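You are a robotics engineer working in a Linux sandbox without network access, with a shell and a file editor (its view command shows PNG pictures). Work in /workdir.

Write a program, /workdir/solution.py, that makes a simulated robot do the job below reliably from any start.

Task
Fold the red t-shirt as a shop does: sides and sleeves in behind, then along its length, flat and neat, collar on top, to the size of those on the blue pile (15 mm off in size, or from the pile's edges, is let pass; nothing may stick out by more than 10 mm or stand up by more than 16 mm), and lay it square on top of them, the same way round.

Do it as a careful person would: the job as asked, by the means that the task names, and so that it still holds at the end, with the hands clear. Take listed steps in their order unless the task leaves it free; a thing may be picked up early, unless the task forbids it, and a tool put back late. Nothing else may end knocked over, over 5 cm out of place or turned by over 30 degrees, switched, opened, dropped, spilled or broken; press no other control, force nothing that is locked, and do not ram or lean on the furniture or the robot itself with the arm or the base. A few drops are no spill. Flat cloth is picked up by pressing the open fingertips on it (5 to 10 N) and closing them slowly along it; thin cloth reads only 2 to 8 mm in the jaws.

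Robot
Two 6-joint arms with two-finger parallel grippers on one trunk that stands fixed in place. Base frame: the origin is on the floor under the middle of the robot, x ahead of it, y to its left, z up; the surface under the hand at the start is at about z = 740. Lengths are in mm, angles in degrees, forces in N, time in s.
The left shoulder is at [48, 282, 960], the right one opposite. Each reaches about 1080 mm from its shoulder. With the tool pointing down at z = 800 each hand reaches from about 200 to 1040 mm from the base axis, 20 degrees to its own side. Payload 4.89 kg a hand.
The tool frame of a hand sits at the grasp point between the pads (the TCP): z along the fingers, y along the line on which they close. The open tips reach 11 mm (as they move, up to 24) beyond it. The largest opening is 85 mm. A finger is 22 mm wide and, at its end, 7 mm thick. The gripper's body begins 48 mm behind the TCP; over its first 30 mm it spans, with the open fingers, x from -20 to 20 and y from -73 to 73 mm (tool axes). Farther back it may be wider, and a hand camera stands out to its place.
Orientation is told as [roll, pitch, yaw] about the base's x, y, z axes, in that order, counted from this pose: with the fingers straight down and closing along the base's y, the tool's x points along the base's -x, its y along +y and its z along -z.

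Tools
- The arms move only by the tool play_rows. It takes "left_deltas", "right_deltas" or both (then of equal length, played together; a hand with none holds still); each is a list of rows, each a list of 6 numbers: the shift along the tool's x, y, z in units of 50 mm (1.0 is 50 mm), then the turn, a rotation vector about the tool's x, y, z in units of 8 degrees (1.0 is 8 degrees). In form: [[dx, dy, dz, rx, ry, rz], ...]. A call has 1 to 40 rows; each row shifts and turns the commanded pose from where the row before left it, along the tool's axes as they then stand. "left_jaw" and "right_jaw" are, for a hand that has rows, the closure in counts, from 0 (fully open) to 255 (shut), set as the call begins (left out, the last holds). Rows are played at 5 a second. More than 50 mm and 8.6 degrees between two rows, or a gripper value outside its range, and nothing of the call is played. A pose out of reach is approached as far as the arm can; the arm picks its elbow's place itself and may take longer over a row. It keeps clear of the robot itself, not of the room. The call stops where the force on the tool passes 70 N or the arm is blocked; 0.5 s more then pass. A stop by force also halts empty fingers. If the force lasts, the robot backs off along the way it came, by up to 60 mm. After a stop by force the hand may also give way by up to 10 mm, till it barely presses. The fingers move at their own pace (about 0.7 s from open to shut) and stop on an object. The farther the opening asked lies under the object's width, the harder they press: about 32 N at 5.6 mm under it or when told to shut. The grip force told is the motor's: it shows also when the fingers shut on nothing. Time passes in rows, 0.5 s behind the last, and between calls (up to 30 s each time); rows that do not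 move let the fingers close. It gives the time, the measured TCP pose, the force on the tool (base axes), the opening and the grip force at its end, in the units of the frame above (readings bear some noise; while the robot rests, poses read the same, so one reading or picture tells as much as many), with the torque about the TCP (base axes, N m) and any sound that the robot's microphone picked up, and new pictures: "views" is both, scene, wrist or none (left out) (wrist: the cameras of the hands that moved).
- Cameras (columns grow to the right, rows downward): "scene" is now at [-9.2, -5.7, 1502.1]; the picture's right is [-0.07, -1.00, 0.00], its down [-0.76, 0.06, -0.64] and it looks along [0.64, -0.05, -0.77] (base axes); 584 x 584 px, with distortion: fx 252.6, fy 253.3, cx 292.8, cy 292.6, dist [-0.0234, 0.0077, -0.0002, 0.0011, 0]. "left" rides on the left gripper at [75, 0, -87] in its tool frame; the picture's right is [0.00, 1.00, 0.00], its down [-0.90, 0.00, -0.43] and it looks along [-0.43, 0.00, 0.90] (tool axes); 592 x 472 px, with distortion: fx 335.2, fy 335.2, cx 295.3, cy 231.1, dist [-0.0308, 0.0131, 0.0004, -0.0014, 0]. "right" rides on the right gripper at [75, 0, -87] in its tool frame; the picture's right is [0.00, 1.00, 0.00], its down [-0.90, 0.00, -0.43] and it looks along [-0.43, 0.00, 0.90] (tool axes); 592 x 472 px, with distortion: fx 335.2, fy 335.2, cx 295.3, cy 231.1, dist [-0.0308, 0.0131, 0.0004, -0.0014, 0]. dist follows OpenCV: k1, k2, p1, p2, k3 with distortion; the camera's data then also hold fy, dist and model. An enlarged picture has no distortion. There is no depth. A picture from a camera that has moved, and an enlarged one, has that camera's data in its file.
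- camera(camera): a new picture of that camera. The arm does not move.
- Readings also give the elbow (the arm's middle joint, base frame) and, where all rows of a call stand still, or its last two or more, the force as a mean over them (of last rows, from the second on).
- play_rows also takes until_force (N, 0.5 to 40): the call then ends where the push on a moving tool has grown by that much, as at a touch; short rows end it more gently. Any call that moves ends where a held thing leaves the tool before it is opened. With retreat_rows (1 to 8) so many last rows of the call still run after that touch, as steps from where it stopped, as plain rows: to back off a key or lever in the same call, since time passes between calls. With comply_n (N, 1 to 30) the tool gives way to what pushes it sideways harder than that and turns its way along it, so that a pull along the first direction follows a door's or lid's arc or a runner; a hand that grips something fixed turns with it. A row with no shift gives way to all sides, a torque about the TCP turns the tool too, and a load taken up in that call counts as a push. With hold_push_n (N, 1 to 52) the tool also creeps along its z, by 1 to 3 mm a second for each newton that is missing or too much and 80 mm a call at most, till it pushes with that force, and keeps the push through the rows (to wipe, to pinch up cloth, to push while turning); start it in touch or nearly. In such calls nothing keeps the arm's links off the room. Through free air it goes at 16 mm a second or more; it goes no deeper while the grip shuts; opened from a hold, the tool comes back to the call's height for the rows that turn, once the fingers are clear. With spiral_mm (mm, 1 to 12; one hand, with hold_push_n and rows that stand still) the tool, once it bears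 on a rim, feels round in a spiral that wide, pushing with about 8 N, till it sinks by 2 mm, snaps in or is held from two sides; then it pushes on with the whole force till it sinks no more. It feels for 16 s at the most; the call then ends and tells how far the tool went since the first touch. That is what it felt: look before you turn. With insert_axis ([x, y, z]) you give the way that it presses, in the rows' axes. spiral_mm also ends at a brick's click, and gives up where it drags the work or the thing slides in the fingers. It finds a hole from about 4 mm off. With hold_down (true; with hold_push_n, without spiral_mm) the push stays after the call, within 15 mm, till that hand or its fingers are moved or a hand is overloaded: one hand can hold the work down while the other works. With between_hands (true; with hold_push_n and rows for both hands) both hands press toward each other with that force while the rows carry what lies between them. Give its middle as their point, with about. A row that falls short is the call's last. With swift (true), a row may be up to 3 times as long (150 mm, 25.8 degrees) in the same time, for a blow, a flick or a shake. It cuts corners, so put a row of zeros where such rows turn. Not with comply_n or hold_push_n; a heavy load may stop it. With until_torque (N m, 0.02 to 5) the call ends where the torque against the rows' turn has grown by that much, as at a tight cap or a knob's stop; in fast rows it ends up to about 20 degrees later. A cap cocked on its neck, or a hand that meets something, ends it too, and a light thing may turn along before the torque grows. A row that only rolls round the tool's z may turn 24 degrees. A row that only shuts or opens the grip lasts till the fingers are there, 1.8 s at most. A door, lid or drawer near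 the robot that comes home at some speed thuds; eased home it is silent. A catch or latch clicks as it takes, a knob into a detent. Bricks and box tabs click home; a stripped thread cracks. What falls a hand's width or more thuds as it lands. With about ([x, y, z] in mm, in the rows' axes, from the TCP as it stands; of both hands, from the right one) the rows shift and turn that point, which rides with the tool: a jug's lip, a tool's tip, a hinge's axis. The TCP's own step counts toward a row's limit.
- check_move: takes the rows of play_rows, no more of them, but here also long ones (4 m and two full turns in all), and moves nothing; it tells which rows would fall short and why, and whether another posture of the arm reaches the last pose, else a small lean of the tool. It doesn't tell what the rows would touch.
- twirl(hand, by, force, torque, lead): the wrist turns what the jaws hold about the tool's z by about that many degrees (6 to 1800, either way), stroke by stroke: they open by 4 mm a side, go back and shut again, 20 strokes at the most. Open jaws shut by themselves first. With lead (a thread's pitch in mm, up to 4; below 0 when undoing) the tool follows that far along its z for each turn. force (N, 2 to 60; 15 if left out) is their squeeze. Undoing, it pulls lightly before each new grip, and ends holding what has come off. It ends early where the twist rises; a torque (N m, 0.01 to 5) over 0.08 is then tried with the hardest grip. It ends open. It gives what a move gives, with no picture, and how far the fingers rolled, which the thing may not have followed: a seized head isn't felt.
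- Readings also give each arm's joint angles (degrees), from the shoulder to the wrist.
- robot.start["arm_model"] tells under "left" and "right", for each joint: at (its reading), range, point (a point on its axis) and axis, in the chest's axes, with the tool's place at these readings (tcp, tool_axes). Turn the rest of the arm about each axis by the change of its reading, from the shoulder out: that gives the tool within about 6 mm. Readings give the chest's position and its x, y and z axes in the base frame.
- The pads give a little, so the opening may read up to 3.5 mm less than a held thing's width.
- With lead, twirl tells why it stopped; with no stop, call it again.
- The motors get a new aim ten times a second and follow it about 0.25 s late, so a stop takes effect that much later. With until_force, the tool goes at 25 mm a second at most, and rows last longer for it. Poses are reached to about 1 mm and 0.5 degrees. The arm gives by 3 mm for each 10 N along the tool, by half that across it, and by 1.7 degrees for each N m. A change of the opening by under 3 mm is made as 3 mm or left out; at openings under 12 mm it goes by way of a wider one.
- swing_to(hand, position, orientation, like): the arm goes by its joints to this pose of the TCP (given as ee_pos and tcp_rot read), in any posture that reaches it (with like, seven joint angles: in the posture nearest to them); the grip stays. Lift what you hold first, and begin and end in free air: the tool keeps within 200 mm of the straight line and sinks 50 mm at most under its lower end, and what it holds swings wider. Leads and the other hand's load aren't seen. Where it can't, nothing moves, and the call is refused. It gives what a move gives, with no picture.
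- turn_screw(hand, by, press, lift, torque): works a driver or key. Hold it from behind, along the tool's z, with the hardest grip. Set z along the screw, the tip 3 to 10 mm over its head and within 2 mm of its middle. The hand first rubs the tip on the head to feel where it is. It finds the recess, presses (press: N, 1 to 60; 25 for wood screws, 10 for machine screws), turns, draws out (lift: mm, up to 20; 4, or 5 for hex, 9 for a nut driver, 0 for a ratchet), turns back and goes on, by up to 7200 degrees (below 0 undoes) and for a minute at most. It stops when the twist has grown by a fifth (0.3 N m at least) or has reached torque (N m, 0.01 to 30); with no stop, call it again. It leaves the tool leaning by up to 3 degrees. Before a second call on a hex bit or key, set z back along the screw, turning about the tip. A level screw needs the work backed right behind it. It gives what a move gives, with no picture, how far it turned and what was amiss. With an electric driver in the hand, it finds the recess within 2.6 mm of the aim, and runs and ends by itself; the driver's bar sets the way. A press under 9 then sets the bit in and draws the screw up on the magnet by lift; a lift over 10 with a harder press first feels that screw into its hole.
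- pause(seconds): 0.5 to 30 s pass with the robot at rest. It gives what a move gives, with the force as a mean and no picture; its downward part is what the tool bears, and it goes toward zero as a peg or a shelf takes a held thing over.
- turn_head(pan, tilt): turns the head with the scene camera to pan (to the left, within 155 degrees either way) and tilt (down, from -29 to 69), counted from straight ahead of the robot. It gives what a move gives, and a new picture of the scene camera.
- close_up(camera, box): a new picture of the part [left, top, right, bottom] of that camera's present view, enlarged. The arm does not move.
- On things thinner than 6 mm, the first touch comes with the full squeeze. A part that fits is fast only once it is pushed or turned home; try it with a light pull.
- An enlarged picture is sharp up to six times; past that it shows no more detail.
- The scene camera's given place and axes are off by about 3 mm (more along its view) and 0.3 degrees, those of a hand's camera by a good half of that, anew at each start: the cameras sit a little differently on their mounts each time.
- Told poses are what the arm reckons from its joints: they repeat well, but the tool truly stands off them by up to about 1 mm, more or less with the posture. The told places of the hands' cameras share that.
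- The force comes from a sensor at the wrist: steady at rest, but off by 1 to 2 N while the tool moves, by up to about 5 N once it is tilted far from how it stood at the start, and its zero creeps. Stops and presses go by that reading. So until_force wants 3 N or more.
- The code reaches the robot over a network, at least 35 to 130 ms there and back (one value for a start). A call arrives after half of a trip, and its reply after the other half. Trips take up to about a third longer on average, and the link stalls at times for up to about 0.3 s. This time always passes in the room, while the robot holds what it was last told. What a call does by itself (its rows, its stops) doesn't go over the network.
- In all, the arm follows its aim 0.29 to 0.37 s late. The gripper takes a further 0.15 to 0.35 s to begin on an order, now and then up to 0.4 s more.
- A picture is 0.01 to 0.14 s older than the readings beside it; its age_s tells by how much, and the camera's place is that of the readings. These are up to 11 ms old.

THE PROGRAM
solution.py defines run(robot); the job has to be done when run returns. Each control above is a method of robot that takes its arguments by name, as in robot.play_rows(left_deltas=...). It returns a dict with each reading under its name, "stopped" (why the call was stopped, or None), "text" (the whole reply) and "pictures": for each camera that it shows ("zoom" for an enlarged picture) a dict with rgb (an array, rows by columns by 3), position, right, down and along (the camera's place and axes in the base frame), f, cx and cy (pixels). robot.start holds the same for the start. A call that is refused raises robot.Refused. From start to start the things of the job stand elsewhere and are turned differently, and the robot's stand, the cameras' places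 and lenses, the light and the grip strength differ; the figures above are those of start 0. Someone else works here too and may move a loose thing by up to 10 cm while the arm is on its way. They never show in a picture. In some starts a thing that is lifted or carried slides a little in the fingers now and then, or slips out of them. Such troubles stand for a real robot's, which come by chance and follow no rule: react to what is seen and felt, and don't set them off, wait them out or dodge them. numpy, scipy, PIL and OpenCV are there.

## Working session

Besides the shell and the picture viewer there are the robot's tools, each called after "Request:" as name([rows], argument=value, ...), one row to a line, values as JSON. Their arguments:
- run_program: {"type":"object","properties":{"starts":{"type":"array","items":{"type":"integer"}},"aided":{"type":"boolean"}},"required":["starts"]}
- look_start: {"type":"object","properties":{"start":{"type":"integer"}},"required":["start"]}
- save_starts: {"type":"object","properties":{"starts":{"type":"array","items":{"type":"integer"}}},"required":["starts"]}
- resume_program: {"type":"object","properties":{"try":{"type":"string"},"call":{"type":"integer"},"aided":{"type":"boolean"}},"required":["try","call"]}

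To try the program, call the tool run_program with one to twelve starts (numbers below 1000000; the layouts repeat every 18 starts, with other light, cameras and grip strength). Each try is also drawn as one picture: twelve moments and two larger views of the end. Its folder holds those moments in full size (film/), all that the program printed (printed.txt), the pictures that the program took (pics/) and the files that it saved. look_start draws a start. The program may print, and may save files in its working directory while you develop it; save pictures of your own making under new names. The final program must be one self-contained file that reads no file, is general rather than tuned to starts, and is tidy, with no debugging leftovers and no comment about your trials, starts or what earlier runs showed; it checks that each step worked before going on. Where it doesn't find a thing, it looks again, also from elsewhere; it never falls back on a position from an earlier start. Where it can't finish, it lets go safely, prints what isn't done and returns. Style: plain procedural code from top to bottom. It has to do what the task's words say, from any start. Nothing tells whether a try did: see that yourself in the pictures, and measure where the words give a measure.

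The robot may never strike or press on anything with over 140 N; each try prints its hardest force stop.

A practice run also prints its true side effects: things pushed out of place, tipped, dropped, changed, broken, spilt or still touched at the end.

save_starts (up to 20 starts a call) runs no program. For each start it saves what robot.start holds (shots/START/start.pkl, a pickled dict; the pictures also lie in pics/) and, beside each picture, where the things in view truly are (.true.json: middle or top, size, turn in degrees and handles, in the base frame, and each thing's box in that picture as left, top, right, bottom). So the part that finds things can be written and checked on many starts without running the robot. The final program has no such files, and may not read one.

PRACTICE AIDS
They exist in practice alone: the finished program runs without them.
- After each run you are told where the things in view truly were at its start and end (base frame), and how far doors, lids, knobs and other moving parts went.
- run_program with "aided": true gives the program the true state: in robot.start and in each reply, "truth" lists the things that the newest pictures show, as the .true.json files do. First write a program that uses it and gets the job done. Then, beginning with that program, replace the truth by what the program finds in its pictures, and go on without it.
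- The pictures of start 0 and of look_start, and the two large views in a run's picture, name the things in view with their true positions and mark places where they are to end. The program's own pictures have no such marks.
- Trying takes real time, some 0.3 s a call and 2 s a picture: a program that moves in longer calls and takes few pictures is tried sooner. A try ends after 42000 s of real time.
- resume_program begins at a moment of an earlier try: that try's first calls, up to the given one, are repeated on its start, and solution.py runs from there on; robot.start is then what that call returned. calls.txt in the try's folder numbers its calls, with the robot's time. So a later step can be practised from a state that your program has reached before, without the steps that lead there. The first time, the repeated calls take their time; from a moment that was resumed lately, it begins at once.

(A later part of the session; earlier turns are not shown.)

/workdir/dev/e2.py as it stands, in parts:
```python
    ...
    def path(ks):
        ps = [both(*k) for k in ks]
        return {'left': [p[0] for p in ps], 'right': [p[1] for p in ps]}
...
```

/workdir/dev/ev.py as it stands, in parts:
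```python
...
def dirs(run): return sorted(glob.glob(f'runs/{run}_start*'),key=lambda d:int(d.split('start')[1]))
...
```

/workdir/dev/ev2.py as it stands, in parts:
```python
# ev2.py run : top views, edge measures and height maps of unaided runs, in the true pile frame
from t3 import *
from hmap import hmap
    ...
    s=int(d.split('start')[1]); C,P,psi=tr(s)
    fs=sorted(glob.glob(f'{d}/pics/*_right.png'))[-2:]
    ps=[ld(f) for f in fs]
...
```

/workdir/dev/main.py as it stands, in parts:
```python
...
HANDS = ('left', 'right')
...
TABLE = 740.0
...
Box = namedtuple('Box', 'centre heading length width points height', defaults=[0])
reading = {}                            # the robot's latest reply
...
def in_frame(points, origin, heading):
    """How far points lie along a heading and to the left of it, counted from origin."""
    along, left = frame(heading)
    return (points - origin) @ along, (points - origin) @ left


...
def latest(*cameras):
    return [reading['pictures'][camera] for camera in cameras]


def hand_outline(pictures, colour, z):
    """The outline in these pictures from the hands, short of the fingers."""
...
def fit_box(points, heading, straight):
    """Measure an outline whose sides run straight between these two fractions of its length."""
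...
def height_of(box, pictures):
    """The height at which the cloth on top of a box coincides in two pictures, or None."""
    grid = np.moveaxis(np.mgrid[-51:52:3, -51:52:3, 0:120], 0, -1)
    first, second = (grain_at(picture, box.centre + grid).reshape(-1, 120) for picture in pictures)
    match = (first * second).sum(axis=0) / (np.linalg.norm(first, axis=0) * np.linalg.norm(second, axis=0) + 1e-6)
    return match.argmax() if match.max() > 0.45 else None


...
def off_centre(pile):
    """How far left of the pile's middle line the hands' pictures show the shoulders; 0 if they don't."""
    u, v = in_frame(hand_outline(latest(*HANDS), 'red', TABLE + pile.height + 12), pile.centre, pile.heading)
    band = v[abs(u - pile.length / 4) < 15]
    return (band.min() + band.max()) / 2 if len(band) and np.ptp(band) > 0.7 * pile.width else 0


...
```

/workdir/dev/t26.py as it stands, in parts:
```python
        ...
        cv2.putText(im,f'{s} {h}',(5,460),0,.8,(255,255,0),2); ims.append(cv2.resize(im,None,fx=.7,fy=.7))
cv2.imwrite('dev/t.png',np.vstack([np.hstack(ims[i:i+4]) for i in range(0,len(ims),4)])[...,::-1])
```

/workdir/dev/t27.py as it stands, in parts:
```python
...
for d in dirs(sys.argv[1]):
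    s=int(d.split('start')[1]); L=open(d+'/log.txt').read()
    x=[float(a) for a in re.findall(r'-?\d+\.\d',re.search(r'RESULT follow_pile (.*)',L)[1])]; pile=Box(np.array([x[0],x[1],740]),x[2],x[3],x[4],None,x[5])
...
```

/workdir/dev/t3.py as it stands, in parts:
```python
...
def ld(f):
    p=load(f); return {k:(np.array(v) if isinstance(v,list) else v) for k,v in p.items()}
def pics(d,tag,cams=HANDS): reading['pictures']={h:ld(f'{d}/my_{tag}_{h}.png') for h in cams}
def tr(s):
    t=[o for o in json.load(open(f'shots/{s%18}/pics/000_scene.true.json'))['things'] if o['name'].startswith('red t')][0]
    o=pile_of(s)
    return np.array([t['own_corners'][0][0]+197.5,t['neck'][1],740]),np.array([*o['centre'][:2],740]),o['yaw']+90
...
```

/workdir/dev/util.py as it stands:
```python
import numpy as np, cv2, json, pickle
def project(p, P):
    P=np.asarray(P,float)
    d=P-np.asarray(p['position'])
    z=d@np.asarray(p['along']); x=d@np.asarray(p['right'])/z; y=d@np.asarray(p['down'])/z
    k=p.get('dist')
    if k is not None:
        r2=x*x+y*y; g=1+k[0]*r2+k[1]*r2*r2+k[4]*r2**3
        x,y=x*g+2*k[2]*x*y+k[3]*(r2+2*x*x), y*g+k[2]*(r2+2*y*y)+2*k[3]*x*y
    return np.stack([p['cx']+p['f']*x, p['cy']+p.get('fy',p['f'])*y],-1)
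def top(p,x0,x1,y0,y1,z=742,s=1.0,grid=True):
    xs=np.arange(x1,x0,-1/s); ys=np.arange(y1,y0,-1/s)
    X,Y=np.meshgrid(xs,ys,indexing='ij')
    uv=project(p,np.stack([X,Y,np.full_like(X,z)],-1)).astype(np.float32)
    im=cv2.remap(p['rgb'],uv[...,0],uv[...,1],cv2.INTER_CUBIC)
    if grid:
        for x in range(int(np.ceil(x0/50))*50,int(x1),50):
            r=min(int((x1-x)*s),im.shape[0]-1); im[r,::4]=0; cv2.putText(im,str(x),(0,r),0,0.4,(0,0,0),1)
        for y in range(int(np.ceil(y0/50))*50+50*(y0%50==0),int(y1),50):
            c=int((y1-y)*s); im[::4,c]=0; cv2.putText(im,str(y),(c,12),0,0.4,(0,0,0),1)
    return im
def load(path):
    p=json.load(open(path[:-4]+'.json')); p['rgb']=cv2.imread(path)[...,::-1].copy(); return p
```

View /workdir/dev/top_015.png

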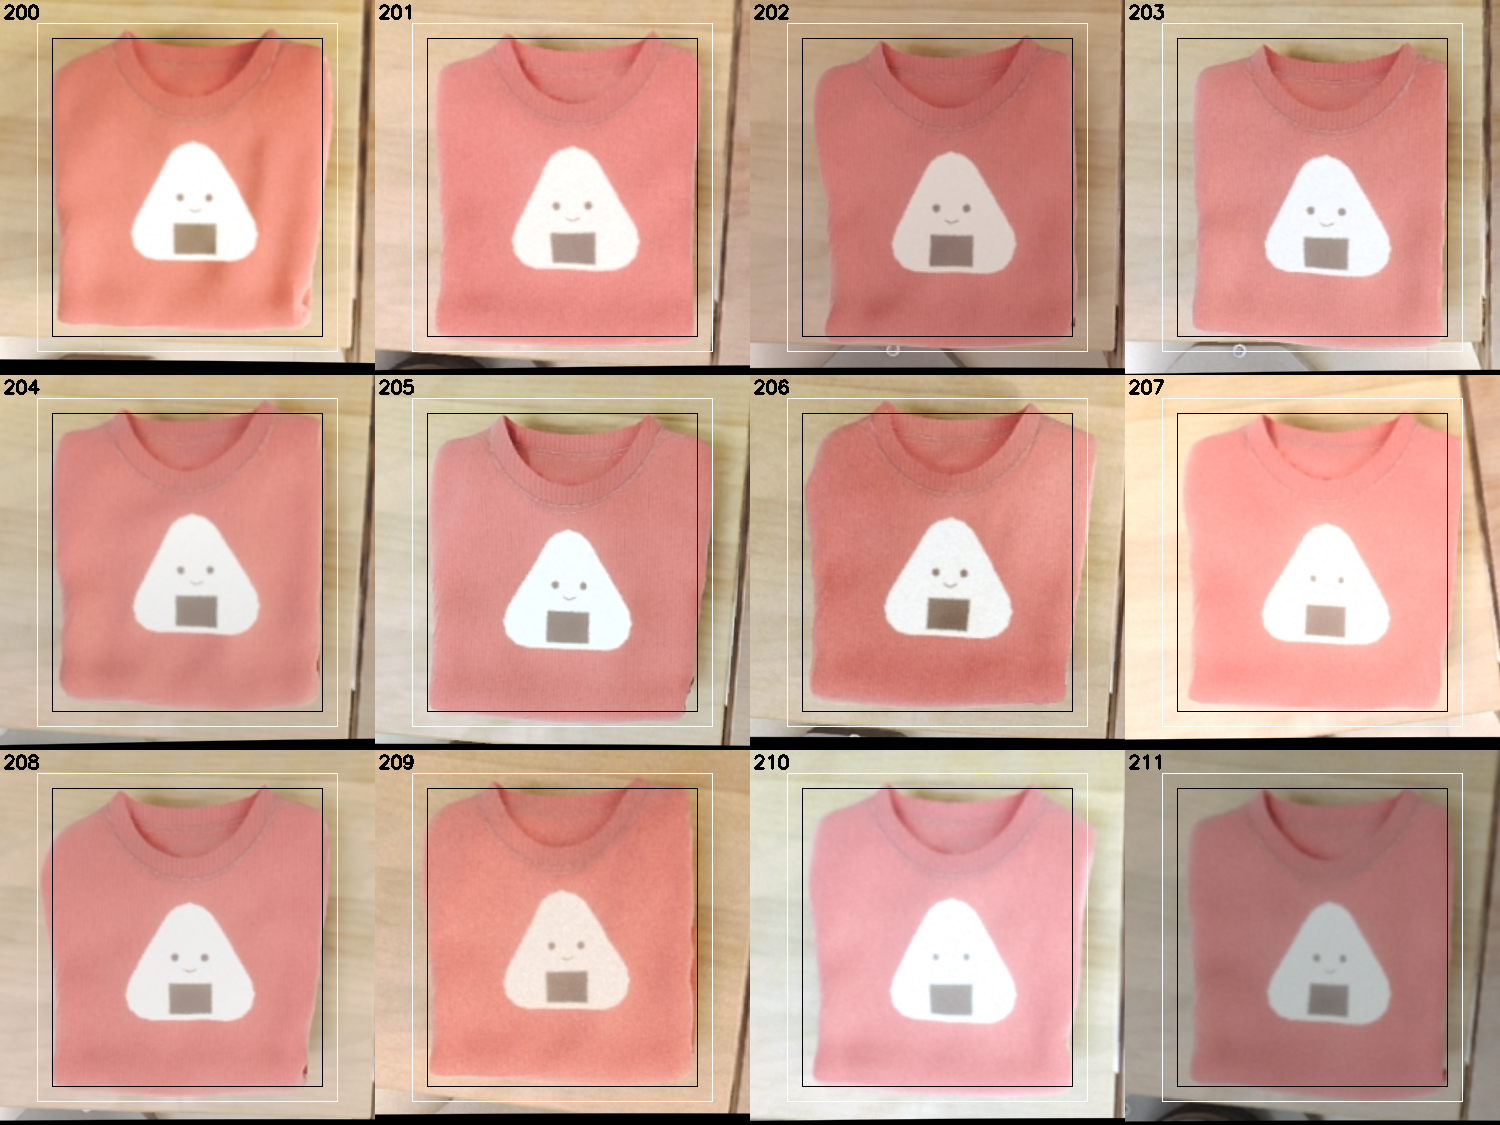

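View /workdir/dev/h_015.png

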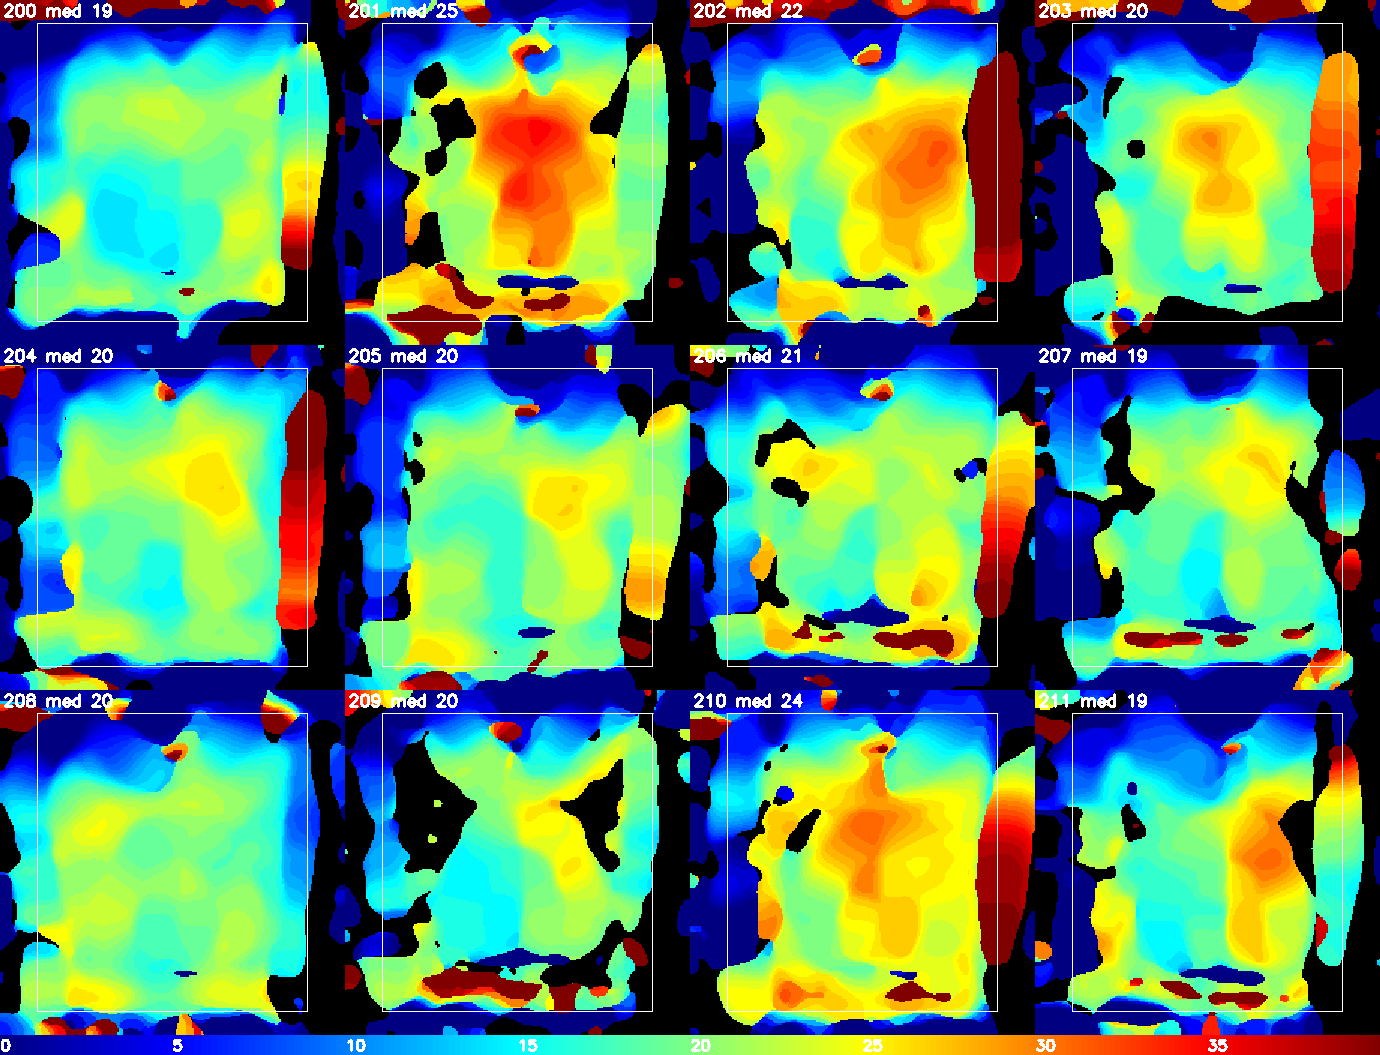

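```bash
cd /workdir && cat runs/015_start206/calls.txt | cut -c1-150 && ls runs/015_start206/pics | grep png | tr '\n' ' ' && cat > dev/t9.py <<'EOF'
from t3 import *
def prof(pts,P,psi,us):
    u,v=in_frame(pts,P,psi); out=[]
    for a in us:
        b=v[abs(u-a)<6]
        out.append((b.max() if len(b) else np.nan,b.min() if len(b) else np.nan))
    return np.array(out)
for run in sys.argv[1:]:
  for d in dirs(run):
    s=int(d.split('start')[1]); C,P,psi=tr(s)
    fs=sorted(glob.glob(f'{d}/pics/*_right.png'))
    if os.path.exists(d+'/log.txt'): continue
    ps=[ld(f) for f in fs[-2:]]
    # left edge from the camera on the left, right edge from the camera on the right
    us=[-85,-50,0,30,60,70]
    L=prof(hand_outline(ps[:1],'red',795),P,psi,us)[:,0]; R=prof(hand_outline(ps[1:],'red',795),P,psi,us)[:,1]
    pre=fs[-3]
    reading['pictures']={h:ld(pre.replace('right',h)) for h in HANDS}
    pile=Box(P,psi,199,180,None,41)
    print(s,'L',(L-90).round(0),'R',(-R-90).round(0),'mid',((L+R)/2).round(0),'W',(L-R).round(0),'off %.1f'%off_centre(pile))
EOF
sed -i 's/^from t3 import \*/import os\nfrom t3 import */' dev/t9.py && python3 dev/t9.py 015
```

```text
1 0.1 s camera
2 0.3 s camera
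3 2.2 s play_rows
4 4.0 s play_rows
5 8.8 s play_rows
6 10.9 s play_rows
7 11.9 s play_rows
8 13.5 s play_rows
9 19.4 s play_rows
10 21.2 s play_rows
11 24.4 s play_rows
12 28.5 s play_rows
13 32.4 s play_rows
14 33.7 s play_rows
15 34.9 s play_rows
16 37.0 s play_rows
17 40.3 s play_rows
18 42.2 s play_rows
19 43.3 s play_rows
20 44.8 s play_rows
21 48.4 s play_rows
22 49.5 s play_rows
23 54.1 s play_rows
24 54.1 s camera
25 58.1 s play_rows
26 61.5 s play_rows
27 65.3 s play_rows
28 66.6 s play_rows
29 68.1 s play_rows
30 69.7 s play_rows
31 70.8 s play_rows
32 72.7 s play_rows
33 74.1 s play_rows
34 75.2 s play_rows
35 77.0 s play_rows
36 78.3 s play_rows
37 79.6 s play_rows
38 81.1 s play_rows
39 82.5 s play_rows
40 83.6 s play_rows
41 86.2 s play_rows
42 89.7 s play_rows
43 91.5 s play_rows
000_left.png 000_right.png 000_scene.png 001_scene.png 002_scene.png 003_left.png 003_right.png 003_scene.png 004_left.png 004_right.png 004_scene.png 005_left.png 005_right.png 006_left.png 006_right.png 014_left.png 014_right.png 020_left.png 020_right.png 023_left.png 023_right.png 031_scene.png 032_left.png 032_right.png 035_left.png 035_right.png 054_left.png 054_right.png 054_scene.png 055_left.png 055_right.png 055_scene.png 200 L [-4. -4.  1.  3.  6.  6.] R [-9. -5.  1.  4.  5.  5.] mid [ 2.  0. -0. -0.  0.  0.] W [166. 171. 182. 187. 191. 191.] off 0.8
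201 L [ -8. -10.  -7.  -4.  -3.  -4.] R [-3. -3. -3. -0.  1.  1.] mid [-2. -3. -2. -2. -2. -3.] W [168. 167. 171. 176. 178. 177.] off -0.7
202 L [-16. -17. -13.  -8.  -7.  -7.] R [1. 2. 2. 1. 1. 1.] mid [ -9. -10.  -7.  -4.  -4.  -4.] W [165. 165. 169. 173. 174. 174.] off 1.1
203 L [-10. -11.  -9.  -6.  -6.  -8.] R [-3. -3. -2. -1. -1. -1.] mid [-3. -4. -3. -3. -3. -4.] W [167. 166. 168. 173. 173. 171.] off -2.3
204 L [-7. -7. -3.  2.  3.  2.] R [-3. -2. -1. -1. -1. -1.] mid [-2. -2. -1.  2.  2.  1.] W [170. 171. 176. 181. 182. 181.] off 2.6
205 L [-3. -4. -1.  0. -1. -2.] R [-3. -1.  6.  9. 10.  9.] mid [ 0. -2. -3. -4. -5. -6.] W [174. 174. 185. 189. 190. 188.] off -1.7
206 L [-7. -7. -5. -3. -3. -5.] R [-5.  1.  6. 10. 13. 14.] mid [ -1.  -4.  -6.  -6.  -8. -10.] W [169. 174. 181. 187. 190. 190.] off -7.1
207 L [-8. -8. -7. -3. -3. -4.] R [-5.  1.  5.  7. 10. 10.] mid [-2. -4. -6. -5. -6. -7.] W [167. 173. 178. 184. 187. 186.] off -4.0
208 L [-2. -2.  4.  7.  7.  2.] R [-11.  -6.  -1.   2.   3.   3.] mid [ 4.  2.  3.  3.  2. -0.] W [167. 172. 184. 190. 190. 185.] off -0.9
209 L [-4. -3.  1.  6.  6.  6.] R [-4. -2. -2. -3. -4. -5.] mid [-0. -1.  1.  5.  5.  6.] W [173. 175. 179. 182. 182. 181.] off 7.3
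210 L [-11. -10.  -7.  -5.  -4.  -5.] R [-1.  2.  5.  8. 14. 14.] mid [ -5.  -6.  -6.  -6.  -9. -10.] W [169. 172. 178. 183. 190. 189.] off -6.0
211 L [-11. -12.  -7.  -5.  -4.  -5.] R [-1. -2.  2.  3.  2.  1.] mid [-5. -5. -5. -4. -3. -3.] W [168. 166. 175. 178. 178. 176.] off -3.0
```

```bash
cd /workdir && ls -lt dev | head -60; ls runs | sed 's/_start.*//' | sort | uniq -c; cat dev/wrap.py dev/mk.py; for f in dev/v1[0-4].py; do echo "== $f"; cat $f; done; nproc
```

```text
total 24188
-rw-r--r-- 1 agent agent      927 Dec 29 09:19 t9.py
-rw-r--r-- 1 agent agent   367981 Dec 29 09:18 h_015.png
-rw-r--r-- 1 agent agent  1948928 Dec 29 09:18 top_015.png
-rw-r--r-- 1 agent agent     2186 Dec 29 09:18 ev2.py
-rw-r--r-- 1 agent agent       94 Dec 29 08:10 vf.py
-rw-r--r-- 1 agent agent    28386 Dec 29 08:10 main.py
-rw-r--r-- 1 agent agent     1306 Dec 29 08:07 t27.py
-rw-r--r-- 1 agent agent  2319321 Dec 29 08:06 t.png
-rw-r--r-- 1 agent agent      737 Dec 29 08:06 t26.py
-rw-r--r-- 1 agent agent      378 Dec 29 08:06 t25.py
-rw-r--r-- 1 agent agent     1502 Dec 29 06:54 v14.py
-rw-r--r-- 1 agent agent    27450 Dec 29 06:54 main_013.py
-rw-r--r-- 1 agent agent     1876 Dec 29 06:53 hmap.py
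-rw-r--r-- 1 agent agent      406 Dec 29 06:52 t24.py
-rw-r--r-- 1 agent agent     2136 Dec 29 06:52 t23.py
-rw-r--r-- 1 agent agent     1474 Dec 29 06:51 prof.py
-rw-r--r-- 1 agent agent      906 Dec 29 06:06 t22.py
-rw-r--r-- 1 agent agent      910 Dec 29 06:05 v13.py
-rw-r--r-- 1 agent agent     2287 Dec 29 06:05 wrap.py
-rw-r--r-- 1 agent agent    26987 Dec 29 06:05 main_011.py
-rw-r--r-- 1 agent agent      909 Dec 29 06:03 t21.py
-rw-r--r-- 1 agent agent     1531 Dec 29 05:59 v12.py
-rw-r--r-- 1 agent agent      545 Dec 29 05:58 t20.py
-rw-r--r-- 1 agent agent  2166028 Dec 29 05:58 t1.png
-rw-r--r-- 1 agent agent     2250 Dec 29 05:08 v11.py
-rw-r--r-- 1 agent agent  1314158 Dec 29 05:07 m1.png
-rw-r--r-- 1 agent agent     1484 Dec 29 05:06 t16.py
-rw-r--r-- 1 agent agent     1526 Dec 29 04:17 v10.py
-rw-r--r-- 1 agent agent      368 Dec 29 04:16 t15.py
-rw-r--r-- 1 agent agent     1047 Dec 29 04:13 t14.py
-rw-r--r-- 1 agent agent     1190 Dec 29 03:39 v9.py
-rw-r--r-- 1 agent agent    24748 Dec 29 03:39 main_008.py
-rw-r--r-- 1 agent agent      543 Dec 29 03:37 t13.py
-rw-r--r-- 1 agent agent      367 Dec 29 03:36 t12.py
-rw-r--r-- 1 agent agent      665 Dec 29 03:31 link.py
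-rw-r--r-- 1 agent agent     5487 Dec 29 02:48 fake.py
-rw-r--r-- 1 agent agent     1912 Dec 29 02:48 v6.py
-rw-r--r-- 1 agent agent     2054 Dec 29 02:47 t3.py
-rw-r--r-- 1 agent agent 10848850 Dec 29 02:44 cols.npz
-rw-r--r-- 1 agent agent     1409 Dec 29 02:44 t11.py
-rw-r--r-- 1 agent agent     1826 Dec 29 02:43 t10.py
-rw-r--r-- 1 agent agent     1803 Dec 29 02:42 t8.py
-rw-r--r-- 1 agent agent      747 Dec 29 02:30 t7.py
-rw-r--r-- 1 agent agent     1200 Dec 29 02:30 t6.py
-rw-r--r-- 1 agent agent     1171 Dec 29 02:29 t5.py
-rw-r--r-- 1 agent agent      870 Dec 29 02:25 t4.py
-rw-r--r-- 1 agent agent  2426915 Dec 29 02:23 m0.png
-rw-r--r-- 1 agent agent     1257 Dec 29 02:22 t2.py
-rw-r--r-- 1 agent agent      918 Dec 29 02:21 crop.py
-rw-r--r-- 1 agent agent     1298 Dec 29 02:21 ev.py
-rw-r--r-- 1 agent agent      591 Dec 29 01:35 t1.py
-rw-r--r-- 1 agent agent     6684 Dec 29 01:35 e4.py
-rw-r--r-- 1 agent agent      534 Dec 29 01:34 k3.py
-rw-r--r-- 1 agent agent     4461 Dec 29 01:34 lib.py
-rw-r--r-- 1 agent agent     2198 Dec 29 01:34 see.py
-rw-r--r-- 1 agent agent      781 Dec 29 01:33 k2.py
-rw-r--r-- 1 agent agent      717 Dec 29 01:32 col.py
-rw-r--r-- 1 agent agent      989 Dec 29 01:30 tab4.py
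      1 002
      3 003
     12 004
     12 005
     12 008
     12 009
     12 010
     12 011
      1 012
     12 013
     12 014
     12 015

# ---------------- dev layer
import json, sys, time
def log(*a):
    with open('log.txt', 'a') as f: print(*a, file=f)
class Proxy:
    def __init__(s, robot):
        s.robot, s.start, s.Refused, s.count, s.t0, s.tag = robot, robot.start, robot.Refused, {}, time.time(), None
    def __getattr__(s, name):
        def call(**k):
            r = getattr(s.robot, name)(**k)
            f = sys._getframe(1)
            while f.f_code.co_name in ('play', 'move', 'carry', 'hold', 'lift'): f = f.f_back
            tag = s.tag or f.f_code.co_name.replace('_', '')
            if r.get('pictures') and not s.tag:
                s.count[tag] = s.count.get(tag, 0) + 1; tag += str(s.count[tag])
            if type(s.robot).__name__ != 'Fake':
                for c, p in (r.get('pictures') or {}).items():
                    cv2.imwrite('my_%s_%s.png' % (tag, c), p['rgb'][..., ::-1])
                    json.dump({a: (b.tolist() if hasattr(b, 'tolist') else b) for a, b in p.items() if a != 'rgb'}, open('my_%s_%s.json' % (tag, c), 'w'))
                if r.get('pictures'):
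                    for t in r.get('truth') or []:
                        if 'shirt' in t['name']: log('TRUTH', tag, json.dumps({a: b for a, b in t.items() if a != 'box'}))
            if 'left_ee_pos' in r:
                log('%-14s t=%.1f real=%.0f stop=%s' % (tag, r['time'], time.time() - s.t0, r.get('stopped')), ' | '.join(
                    '%s %s %s F%s o%.1f' % (h[0], r[h + '_ee_pos'], r[h + '_tcp_rot'], r[h + '_force'], r[h + '_opening']) for h in HANDS))
            else: log(tag, 'keys', sorted(r))
            return r
        return call
def brief(x):
    if isinstance(x, Box): return 'Box(%.1f %.1f h%.1f L%.1f W%.1f H%.1f)' % (*x.centre[:2], x.heading, x.length, x.width, x.height)
    if isinstance(x, tuple): return ' '.join(map(brief, x))
    return str(np.round(x, 1)) if isinstance(x, (float, np.ndarray)) else str(x)
LASTOF = {}
def traced(name):
    f = globals()[name]
    def g(*a, **k):
        r = f(*a, **k); LASTOF[name] = r; log('RESULT', name, brief(r)); return r
    globals()[name] = g
for _n in ('scene_box', 'measure_pile', 'measure_shirt', 'pick_up_shirt', 'lies_still', 'pinch', 'fold_sides', 'measure_strip', 'pick_up_strip', 'follow_pile'): traced(_n)
_run = run
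import pickle,sys,glob,os
ids={}
for f in glob.glob('/workdir/shots/*/start.pkl'):
    s=pickle.load(open(f,'rb')); ids[tuple(s['left_ee_pos'])]=int(f.split('/')[-2])
src=''.join(open('/workdir/dev/'+f).read()+'\n' for f in sys.argv[1:])
open('/workdir/solution.py','w').write('IDS = %r\n'%ids+src)
== dev/v10.py
ARCS = dict(A=((-0.28,0.8,0),(0,0.92,0),(0.175,0.785,0),(0.58,0.436,17),(0.872,0.145,35),(1,0.064,35)), D=ARC)
# arc, crease, span, inset, toe
S2, S4 = (55, 135), (50, 70, 130, 150)
VAR = {124: ('A',None,62,28,16), 125: ('A',None,55,32,20), 126: ('D',None,62,32,20), 127: ('A',None,62,32,18),
       128: ('A',(S2,0),62,28,16), 129: ('D',(S2,0),62,28,16), 130: ('A',(S2,-4),55,32,20), 131: ('D',(S2,-4),62,32,20),
       132: ('A',(S4,0),62,28,16), 133: ('D',(S4,0),62,28,16), 134: ('A',(S4,-4),55,32,20), 135: ('D',(S4,-4),62,32,20)}
_height_of = height_of
def height_of(box, pictures):
    z = _height_of(box, pictures); log('HEIGHT', z); return 38
def side_view(robot, pile, tag):
    A, B = frame(pile.heading); P = pile.centre + UP * pile.height
    R = tip_pose(P, pile.heading - 90, (B, 45))[1]
    robot.tag = tag
    move(robot, [[(P + B * 330 + UP * 150 - R @ HAND_CAMERA, R), view_pose(pile.centre - B * 80, pile.heading, pile.height + 400)]], views='wrist')
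    robot.tag = None
def run(robot):
    global ARC, CREASE, HALF, SPAN, INSET, TOE_IN, WIPE, NARROW
    sid = IDS[tuple(robot.start['left_ee_pos'])]
    arc, CREASE, SPAN, INSET, TOE_IN = VAR.get(sid, VAR[124]); ARC = ARCS[arc]; HALF = dict(A=5, D=3)[arc]; WIPE = True
    NARROW = 10 if CREASE else 8
    log('variant', sid, str(VAR.get(sid)).replace(' ', '').replace("'", ''))
    robot = Proxy(robot)
    _run(robot)
    try:
        if 'inspect' in robot.count: side_view(robot, LASTOF['follow_pile'], 'side')
    except Exception as e: log('dev', e)
== dev/v11.py
ARCS = dict(A=((-0.28,0.8,0),(0,0.92,0),(0.175,0.785,0),(0.58,0.436,17),(0.872,0.145,35),(1,0.064,35)), D=ARC)
S4 = ((45, 67, 125, 147), -2)
# crease, drag, toe
VAR = {124: (1,0,16), 125: (0,25,16), 126: (0,0,12), 127: (1,0,16), 128: (1,25,12), 129: (1,25,16), 130: (0,0,16), 131: (1,0,12),
       132: (0,25,12), 133: (0,0,16), 134: (1,25,16), 135: (0,25,16)}
_height_of = height_of
def height_of(box, pictures):
    z = _height_of(box, pictures); log('HEIGHT', z); return 38
def side_view(robot, pile, tag):
    A, B = frame(pile.heading); P = pile.centre + UP * pile.height
    R = tip_pose(P, pile.heading - 90, (B, 45))[1]
    robot.tag = tag
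    move(robot, [[(P + B * 330 + UP * 150 - R @ HAND_CAMERA, R), view_pose(pile.centre - B * 80, pile.heading, pile.height + 400)]], views='wrist')
    robot.tag = None
def pats(robot, pile):
    A, B = frame(pile.heading); P = pile.centre + UP * pile.height
    a, b = abreast(P + UP * 150, pile.heading, 136)
    move(robot, [[(a[0] + B * 150, a[1]), b], [a, b]], opening=50)
    for k, (at, gap) in enumerate(((35, 70), (15, 140), (-35, 140))):
        move(robot, [abreast(P + A * at + UP * h, pile.heading, gap, 0, 3) for h in (60, 8)])
        hold(robot, 2, hold_push_n=12)
        try: move(robot, [abreast(P + A * at + UP * 50, pile.heading, gap, 0, 3)])
        except Trouble: pass
        robot.tag = 'pat%d' % k
        move(robot, [abreast(P + A * at + UP * 100, pile.heading, 136)], views='both')
        robot.tag = None
    move(robot, [abreast(P + UP * 150, pile.heading, 136)])
    try: inspect(robot, pile)
    except Trouble: pass
    side_view(robot, pile, 'side2')
def run(robot):
    global ARC, CREASE, HALF, SPAN, INSET, TOE_IN, WIPE, NARROW, DRAG
    sid = IDS[tuple(robot.start['left_ee_pos'])]
    crease, DRAG, TOE_IN = VAR.get(sid, VAR[124]); ARC = ARCS['A']; HALF = 5; WIPE = True; SPAN = 58; INSET = 32
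    CREASE = S4 if crease else None; NARROW = 7 if CREASE else 5
    log('variant', sid, str(VAR.get(sid)).replace(' ', '').replace("'", ''))
    robot = Proxy(robot)
    _run(robot)
    try:
        if 'inspect' in robot.count:
            side_view(robot, LASTOF['follow_pile'], 'side'); pats(robot, LASTOF['follow_pile'])
    except Exception as e: log('dev', e)
== dev/v12.py
def rows_for(path):
    poses, rows = [hand_pose(h) for h in HANDS], [[], []]
    for goals in path:
        for deltas, pose, goal in zip(rows, poses, goals):
            deltas.append(np.r_[pose[1].T @ (goal[0] - pose[0]) / 50, np.degrees(Rotation.from_matrix(pose[1].T @ goal[1]).as_rotvec()) / 8].tolist())
        poses = goals
    return rows
def run(robot):
    reading.update(robot.start)
    P = np.array([498, -340, 740.]); psi = -8; A, B = frame(psi)
    move(robot, [abreast(np.array([600, -100, 1000.]), 0, 300), abreast(P + A * 120 + UP * 220, psi, 110, 25, 18)], opening=26)
    log(reading['text'])
    for (x, y, psi) in ((498, -340, -8), (497, -349, 4), (495, -287, -10), (500, -292, -3), (504, -330, -2), (480, -330, 0)):
        A, B = frame(psi); ne = np.array([x, y, 781.]) - A * 99.5
        for lean in (24, 20, 16, 12):
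            r = rows_for([abreast(ne + A * a + UP * h, psi, 108, l, t) for a, h, l, t in ((84, 80, lean + 2, 12), (38, 32, lean, 4), (26, 16, lean, 0), (23, 25, lean, 0), (4, 25, (lean + 8) / 2, 0), (-15, 25, 8, 0), (-15, 65, 8, 0))])
            log(x, y, psi, lean, robot.check_move(left_deltas=r[0], right_deltas=r[1])['text'])
    psi = -8; A, B = frame(psi); ne = np.array([498, -340, 781.]) - A * 99.5
    for a, h, l, t in ((84, 80, 22, 12), (38, 32, 20, 4), (26, 16, 20, 0), (23, 25, 20, 0), (-15, 25, 8, 0), (-15, 65, 8, 0)):
        try: move(robot, [abreast(ne + A * a + UP * h, psi, 108, l, t)], 25)
        except Trouble as e: log(e)
        log(a, h, l, reading['text'])
== dev/v13.py
# toe, forced rejection (1 = strip, 2 = shirt), height error
VAR = {100: (20,0,0), 101: (24,0,0), 102: (20,1,0), 103: (24,0,0), 104: (20,0,-5), 105: (24,0,0), 106: (20,1,0), 107: (24,0,0),
       108: (20,0,5), 109: (20,2,0), 112: (20,0,0), 117: (24,0,0)}
_height_of = height_of
def height_of(box, pictures):
    z = _height_of(box, pictures); log('HEIGHT', z); return z if not FAKE else 36
_holding = holding
def holding(least=EMPTY_JAWS):
    global REJECT
    if sys._getframe(1).f_code.co_name == 'pinch' and REJECT == (1 if least > 2 else 2): REJECT = 0; return False
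    return _holding(least)
def run(robot):
    global TOE_IN, REJECT, PILE_RIM, FAKE
    FAKE = type(robot).__name__ == 'Fake'
    sid = IDS[tuple(robot.start['left_ee_pos'])]
    TOE_IN, REJECT, dz = VAR.get(sid, VAR[100]); PILE_RIM = (7, 10.5, 5 + dz)
    log('variant', sid, str(VAR.get(sid)).replace(' ', ''))
    _run(Proxy(robot))
== dev/v14.py
# lays: 1 = one forced re-lay with correction, 2 = a plain repeat first; pats
PATS = dict(a=((.68,.38,50),(.58,.78,50),(.32,.78,50),(.52,.25,50)), b=((.62,.22,16),(.58,.78,50),(.32,.78,50),(.45,.3,16)), c=((.62,.22,0),(.58,.78,30),(.32,.78,30),(.62,.45,0)))
VAR = {s: (1 + i % 2, 'abc'[i % 3]) for i, s in enumerate((104, 106, 108, 109, 110, 111, 113, 114, 129, 133, 134, 135))}
_height_of = height_of
def height_of(box, pictures):
    z = _height_of(box, pictures); log('HEIGHT', z); return z if not FAKE else 36
_off = off_centre
class Big(float):
    def __abs__(s): return 99
def off_centre(pile):
    global N
    f, c = _off(pile); N += 1; log('OFF %.1f %.1f' % (f, c))
    if N > LAYS: return 0, 0
    return (Big(f), Big(c)) if N == LAYS else (Big(0), Big(0))
def pat_flat(robot, pile):
    robot.tag = 'pat0'; robot.camera(camera='left'); robot.tag = None
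    for k, (ahead, apart, o) in enumerate(PATS[PAT]):
        poses = over_pile(pile, apart * pile.width, ahead * pile.length, 11, 0, 3)
        move(robot, [shifted(poses, UP * 55), poses], opening=o)
        hold(robot, 3, hold_push_n=12)
        lift(robot, shifted(poses, UP * 55))
        robot.tag = 'pat%d' % (k + 1); robot.camera(camera='left'); robot.tag = None
def run(robot):
    global LAYS, PAT, N, FAKE
    FAKE = type(robot).__name__ == 'Fake'; N = 0
    sid = IDS[tuple(robot.start['left_ee_pos'])]
    LAYS, PAT = VAR.get(sid, (1, 'a'))
    log('variant', sid, str(VAR.get(sid)).replace(' ', ''))
    _run(Proxy(robot))
2
```

```bash
cd /workdir; ls runs/013_start100 | tr '\n' ' '; cat > dev/t28.py <<'EOF'
import os
from t3 import *
def prof(pts,P,psi,us):
    u,v=in_frame(pts,P,psi); out=[]
    for a in us:
        b=v[abs(u-a)<6]
        out.append((b.max() if len(b) else np.nan,b.min() if len(b) else np.nan))
    return np.array(out)
us=[-85,-50,0,30,60,70]
for run in sys.argv[1:]:
  M=[]
  for d in dirs(run):
    s=int(d.split('start')[1]); C,P,psi=tr(s)
    fs=sorted(glob.glob(f'{d}/pics/*_right.png'))
    ps=[ld(f) for f in fs[-2:]]
    a,b=hand_outline(ps[:1],'red',795),hand_outline(ps[1:],'red',795)
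    L=prof(a,P,psi,us)[:,0]; R=prof(b,P,psi,us)[:,1]
    u,v=in_frame(np.vstack([a,b]),P,psi)
    # the pile as the program measured it
    sv=[ld(f) for f in fs[1:3]]
    rough=Box(P,psi,190,170,None); h=height_of(rough,sv)
    pl=fit_box(hand_outline(sv,'blue',740+(h or 36)-4),psi,(.25,.8))
    e=in_frame(pl.centre,P,psi)
    print(s,'psi %3.0f y %4.0f'%(psi,P[1]),'mid',((L+R)/2).round(0),'W',(L-R).round(0),'u %.0f %.0f'%(u.min()+99.5,u.max()-99.5),'pile err %.1f %.1f %.1f h %s'%(*e,pl.heading-psi,h))
    M.append(np.r_[(L+R)/2,L-R,u.min()+99.5,u.max()-99.5,e,pl.heading-psi])
  print('mean',np.nanmean(M,0).round(1)); print('sd',np.nanstd(M,0).round(1))
EOF
python3 dev/t28.py 013 015
```

```text
calls.txt film film.png log.txt my_find1_scene.json my_find1_scene.png my_find2_scene.json my_find2_scene.png my_foldsides1_left.json my_foldsides1_left.png my_foldsides1_right.json my_foldsides1_right.png my_followpile1_left.json my_followpile1_left.png my_followpile1_right.json my_followpile1_right.png my_followpile1_scene.json my_followpile1_scene.png my_inspect1_left.json my_inspect1_left.png my_inspect1_right.json my_inspect1_right.png my_measurepile1_left.json my_measurepile1_left.png my_measurepile1_right.json my_measurepile1_right.png my_measurepile1_scene.json my_measurepile1_scene.png my_measureshirt1_left.json my_measureshirt1_left.png my_measureshirt1_right.json my_measureshirt1_right.png my_measureshirt1_scene.json my_measureshirt1_scene.png my_measurestrip1_left.json my_measurestrip1_left.png my_measurestrip1_right.json my_measurestrip1_right.png my_pat0_left.json my_pat0_left.png my_pat0_right.json my_pat0_right.png my_pat0_scene.json my_pat0_scene.png my_pinch1_left.json my_pinch1_left.png my_pinch1_right.json my_pinch1_right.png my_pinch2_left.json my_pinch2_left.png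 my_pinch2_right.json my_pinch2_right.png my_side_left.json my_side_left.png my_side_right.json my_side_right.png my_side_scene.json my_side_scene.png my_survey1_left.json my_survey1_left.png my_survey1_right.json my_survey1_right.png my_survey1_scene.json my_survey1_scene.png my_survey2_left.json my_survey2_left.png my_survey2_right.json my_survey2_right.png my_survey2_scene.json my_survey2_scene.png my_survey3_left.json my_survey3_left.png my_survey3_right.json my_survey3_right.png my_survey3_scene.json my_survey3_scene.png my_survey4_left.json my_survey4_left.png my_survey4_right.json my_survey4_right.png my_survey4_scene.json my_survey4_scene.png pics printed.txt solution.py 100 psi   2 y -323 mid [-3. -2. -2. -2. -2. -3.] W [180. 178. 188. 190. 192. 190.] u -8 3 pile err -2.6 -0.2 -0.0 h 39
101 psi   7 y -176 mid [-2. -2.  1.  2.  4.  4.] W [178. 181. 187. 188. 188. 189.] u -0 5 pile err 0.6 -0.5 -0.4 h 36
102 psi   2 y -332 mid [-2. -2. -2.  1.  1.  0.] W [168. 170. 171. 174. 175. 174.] u -7 1 pile err -1.1 -2.2 0.0 h 32
103 psi   6 y -295 mid [-2. -2.  1.  3.  3.  5.] W [170. 170. 177. 181. 182. 179.] u -9 4 pile err -1.5 -0.1 0.4 h 40
104 psi   1 y -233 mid [ 7.  5.  9. 12. 13. 13.] W [177. 177. 184. 190. 188. 188.] u -2 4 pile err 0.0 2.7 -0.7 h 38
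105 psi -10 y -287 mid [ 1. -1. -2. -2. -4. -5.] W [174. 174. 178. 180. 179. 177.] u -6 1 pile err -1.5 1.5 -0.0 h 38
106 psi  -3 y -292 mid [-7. -9. -8. -8. -8. -8.] W [169. 168. 178. 183. 184. 184.] u -4 9 pile err 0.1 -4.4 -0.1 h 39
107 psi   4 y -231 mid [-1. -1.  1.  1.  2.  2.] W [179. 176. 185. 188. 191. 191.] u -6 4 pile err -2.7 -0.7 -0.0 h 37
108 psi  -2 y -330 mid [ -6.  -7. -10.  -9. -10. -11.] W [173. 176. 179. 185. 186. 184.] u -6 0 pile err -1.9 -2.1 -0.2 h 35
109 psi   6 y -222 mid [1. 1. 2. 2. 2. 1.] W [169. 176. 188. 194. 194. 191.] u -3 5 pile err -0.8 0.6 -0.0 h 35
112 psi   1 y -236 mid [-4. -5. -4. -3. -2. -2.] W [175. 175. 184. 187. 188. 188.] u -1 2 pile err -1.1 -2.9 0.2 h 35
117 psi  -8 y -340 mid [-4. -4. -1. -1. -1. -1.] W [177. 177. 181. 184. 183. 180.] u -6 3 pile err -1.1 -1.9 0.7 h 38
mean [-1.800e+00 -2.400e+00 -1.400e+00 -4.000e-01 -1.000e-01 -5.000e-01
  1.740e+02  1.748e+02  1.816e+02  1.852e+02  1.858e+02  1.846e+02
 -4.900e+00  3.500e+00 -1.100e+00 -9.000e-01 -0.000e+00]
sd [3.4 3.3 4.6 5.3 5.8 6.1 4.  3.5 5.  5.2 5.4 5.5 2.7 2.1 1.  1.9 0.3]
200 psi   2 y -289 mid [ 2.  0. -0. -0.  0.  0.] W [166. 171. 182. 187. 191. 191.] u 3 6 pile err 1.8 0.4 -0.5 h 36
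201 psi   4 y -349 mid [-2. -3. -2. -2. -2. -3.] W [168. 167. 171. 176. 178. 177.] u -6 4 pile err -1.3 -1.2 0.4 h 40
202 psi   1 y -236 mid [ -9. -10.  -7.  -4.  -4.  -4.] W [165. 165. 169. 173. 174. 174.] u -8 2 pile err -2.5 -4.0 -0.3 h 38
203 psi   0 y -291 mid [-3. -4. -3. -3. -3. -4.] W [167. 166. 168. 173. 173. 171.] u -9 -4 pile err -2.9 -1.8 -0.2 h 36
204 psi   4 y -337 mid [-2. -2. -1.  2.  2.  1.] W [170. 171. 176. 181. 182. 181.] u 1 8 pile err 1.0 -0.2 0.3 h 35
205 psi   5 y -235 mid [ 0. -2. -3. -4. -5. -6.] W [174. 174. 185. 189. 190. 188.] u -7 -1 pile err -3.1 0.9 -0.6 h 35
206 psi   4 y -283 mid [ -1.  -4.  -6.  -6.  -8. -10.] W [169. 174. 181. 187. 190. 190.] u 3 8 pile err 1.4 -2.3 -0.4 h 38
207 psi  -8 y -340 mid [-2. -4. -6. -5. -6. -7.] W [167. 173. 178. 184. 187. 186.] u 0 1 pile err 0.6 -0.9 0.2 h 37
208 psi   2 y -323 mid [ 4.  2.  3.  3.  2. -0.] W [167. 172. 184. 190. 190. 185.] u -6 1 pile err -3.5 0.9 -0.2 h 37
209 psi   7 y -176 mid [-0. -1.  1.  5.  5.  6.] W [173. 175. 179. 182. 182. 181.] u 1 8 pile err 0.8 0.8 -0.3 h 36
210 psi   2 y -332 mid [ -5.  -6.  -6.  -6.  -9. -10.] W [169. 172. 178. 183. 190. 189.] u -6 3 pile err -1.4 -1.7 0.2 h 41
211 psi   6 y -295 mid [-5. -5. -5. -4. -3. -3.] W [168. 166. 175. 178. 178. 176.] u -9 -0 pile err -3.2 -1.8 -0.2 h 37
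mean [-1.900e+00 -3.200e+00 -3.000e+00 -2.200e+00 -2.600e+00 -3.200e+00
  1.685e+02  1.705e+02  1.771e+02  1.820e+02  1.838e+02  1.826e+02
 -3.700e+00  2.900e+00 -1.000e+00 -9.000e-01 -1.000e-01]
sd [3.3 3.  3.1 3.4 4.1 4.3 2.5 3.5 5.2 5.7 6.4 6.4 4.7 3.8 1.9 1.5 0.3]
```

```bash
cd /workdir && cat > dev/t29.py <<'EOF'
import os
from t3 import *
for run in sys.argv[1:]:
  rows=[]
  for d in dirs(run):
    s=int(d.split('start')[1]); C,P,psi=tr(s)
    fs=sorted(glob.glob(f'{d}/pics/*_right.png'))
    k=[int(os.path.basename(f)[:3]) for f in fs]
    sc=[int(os.path.basename(f)[:3]) for f in sorted(glob.glob(f'{d}/pics/*_scene.png'))]
    n0=sc[-3]
    lays=[f for f,i in zip(fs[:-2],k) if i>n0]
    sv=[ld(f) for f in fs[1:3]]
    rough=Box(P,psi,190,170,None); h=height_of(rough,sv)
    pl=fit_box(hand_outline(sv,'blue',740+(h or 36)-4),psi,(.25,.8))._replace(length=199,width=180,height=h+5)
    o=[]
    for f in lays:
        reading['pictures']={h:ld(f.replace('right',h)) for h in HANDS}
        u, v = in_frame(hand_outline(latest(*HANDS), 'red', TABLE + pl.height + 12), pl.centre, pl.heading)
        band=v[abs(u-50)<15]
        o.append('%.1f (W %.0f)'%(off_centre(pl),np.ptp(band)))
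        if len(lays)>1: rows.append(np.hstack([reading['pictures'][h]['rgb'] for h in HANDS])[::2,::2])
    ps=[ld(f) for f in fs[-2:]]
    u,v=in_frame(hand_outline(ps,'red',795),pl.centre,pl.heading); band=v[abs(u-55)<15]
    print(s,k,o,'final %.1f W %.0f'%((band.min()+band.max())/2,np.ptp(band)))
  if rows: cv2.imwrite('dev/t.png',np.vstack([np.hstack(rows[i:i+2]) for i in range(0,len(rows)-1,2)])[...,::-1])
EOF
python3 dev/t29.py 015; grep -h OFF runs/014_start*/log.txt | tr '\n' ';'
```

```text
200 [0, 3, 4, 5, 6, 14, 20, 23, 32, 51, 52] ['0.8 (W 192)'] final 0.3 W 192
201 [0, 3, 4, 5, 6, 15, 20, 23, 32, 51, 52] ['0.1 (W 187)'] final -1.5 W 178
202 [0, 3, 4, 5, 6, 14, 20, 23, 32, 51, 52] ['5.3 (W 176)'] final 0.7 W 174
203 [0, 3, 4, 5, 6, 14, 20, 23, 32, 52, 53] ['-0.3 (W 178)'] final -0.4 W 174
204 [0, 3, 4, 5, 6, 14, 20, 23, 32, 51, 52] ['2.6 (W 178)'] final 1.7 W 182
205 [0, 3, 4, 5, 6, 14, 20, 23, 32, 51, 52] ['-1.9 (W 191)'] final -5.8 W 192
206 [0, 3, 4, 5, 6, 14, 20, 23, 32, 35, 54, 55] ['-9.6 (W 189)', '-4.4 (W 192)'] final -4.7 W 194
207 [0, 3, 4, 5, 6, 14, 20, 23, 32, 51, 52] ['-3.5 (W 188)'] final -5.3 W 188
208 [0, 3, 4, 5, 6, 15, 20, 23, 32, 35, 54, 55] ['-10.8 (W 192)', '-1.6 (W 195)'] final 2.3 W 192
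209 [0, 3, 4, 5, 6, 14, 20, 23, 32, 52, 53] ['6.8 (W 189)'] final 4.3 W 183
210 [0, 3, 4, 5, 6, 14, 20, 23, 32, 51, 52] ['-4.6 (W 201)'] final -7.2 W 191
211 [0, 3, 4, 5, 6, 15, 20, 23, 32, 35, 54, 55] ['9.6 (W 185)', '-1.1 (W 182)'] final -2.2 W 179
OFF 6.4 -4.5;OFF 0.0 0.0;OFF 8.4 -86.8;OFF 0.0 0.0;OFF 8.1 -88.3;OFF 6.7 4.9;OFF 1.7 1.5;OFF 0.0 0.0;OFF 0.0 0.0;OFF 0.0 0.0;OFF 5.2 -2.0;OFF 4.7 -4.1;OFF 7.0 -12.7;OFF 6.3 -11.1;OFF 0.0 0.0;OFF 9.4 -3.1;OFF 5.6 -4.6;OFF 6.6 0.4;OFF 0.0 0.0;OFF 0.0 0.0;OFF 0.0 0.0;OFF 0.0 0.0;OFF 7.3 -0.5;OFF 7.1 0.5;OFF 5.9 0.3;OFF 9.3 4.2;OFF 4.3 2.7;OFF 7.2 -0.3;OFF 6.8 -0.3;OFF 5.4 -1.7;
```

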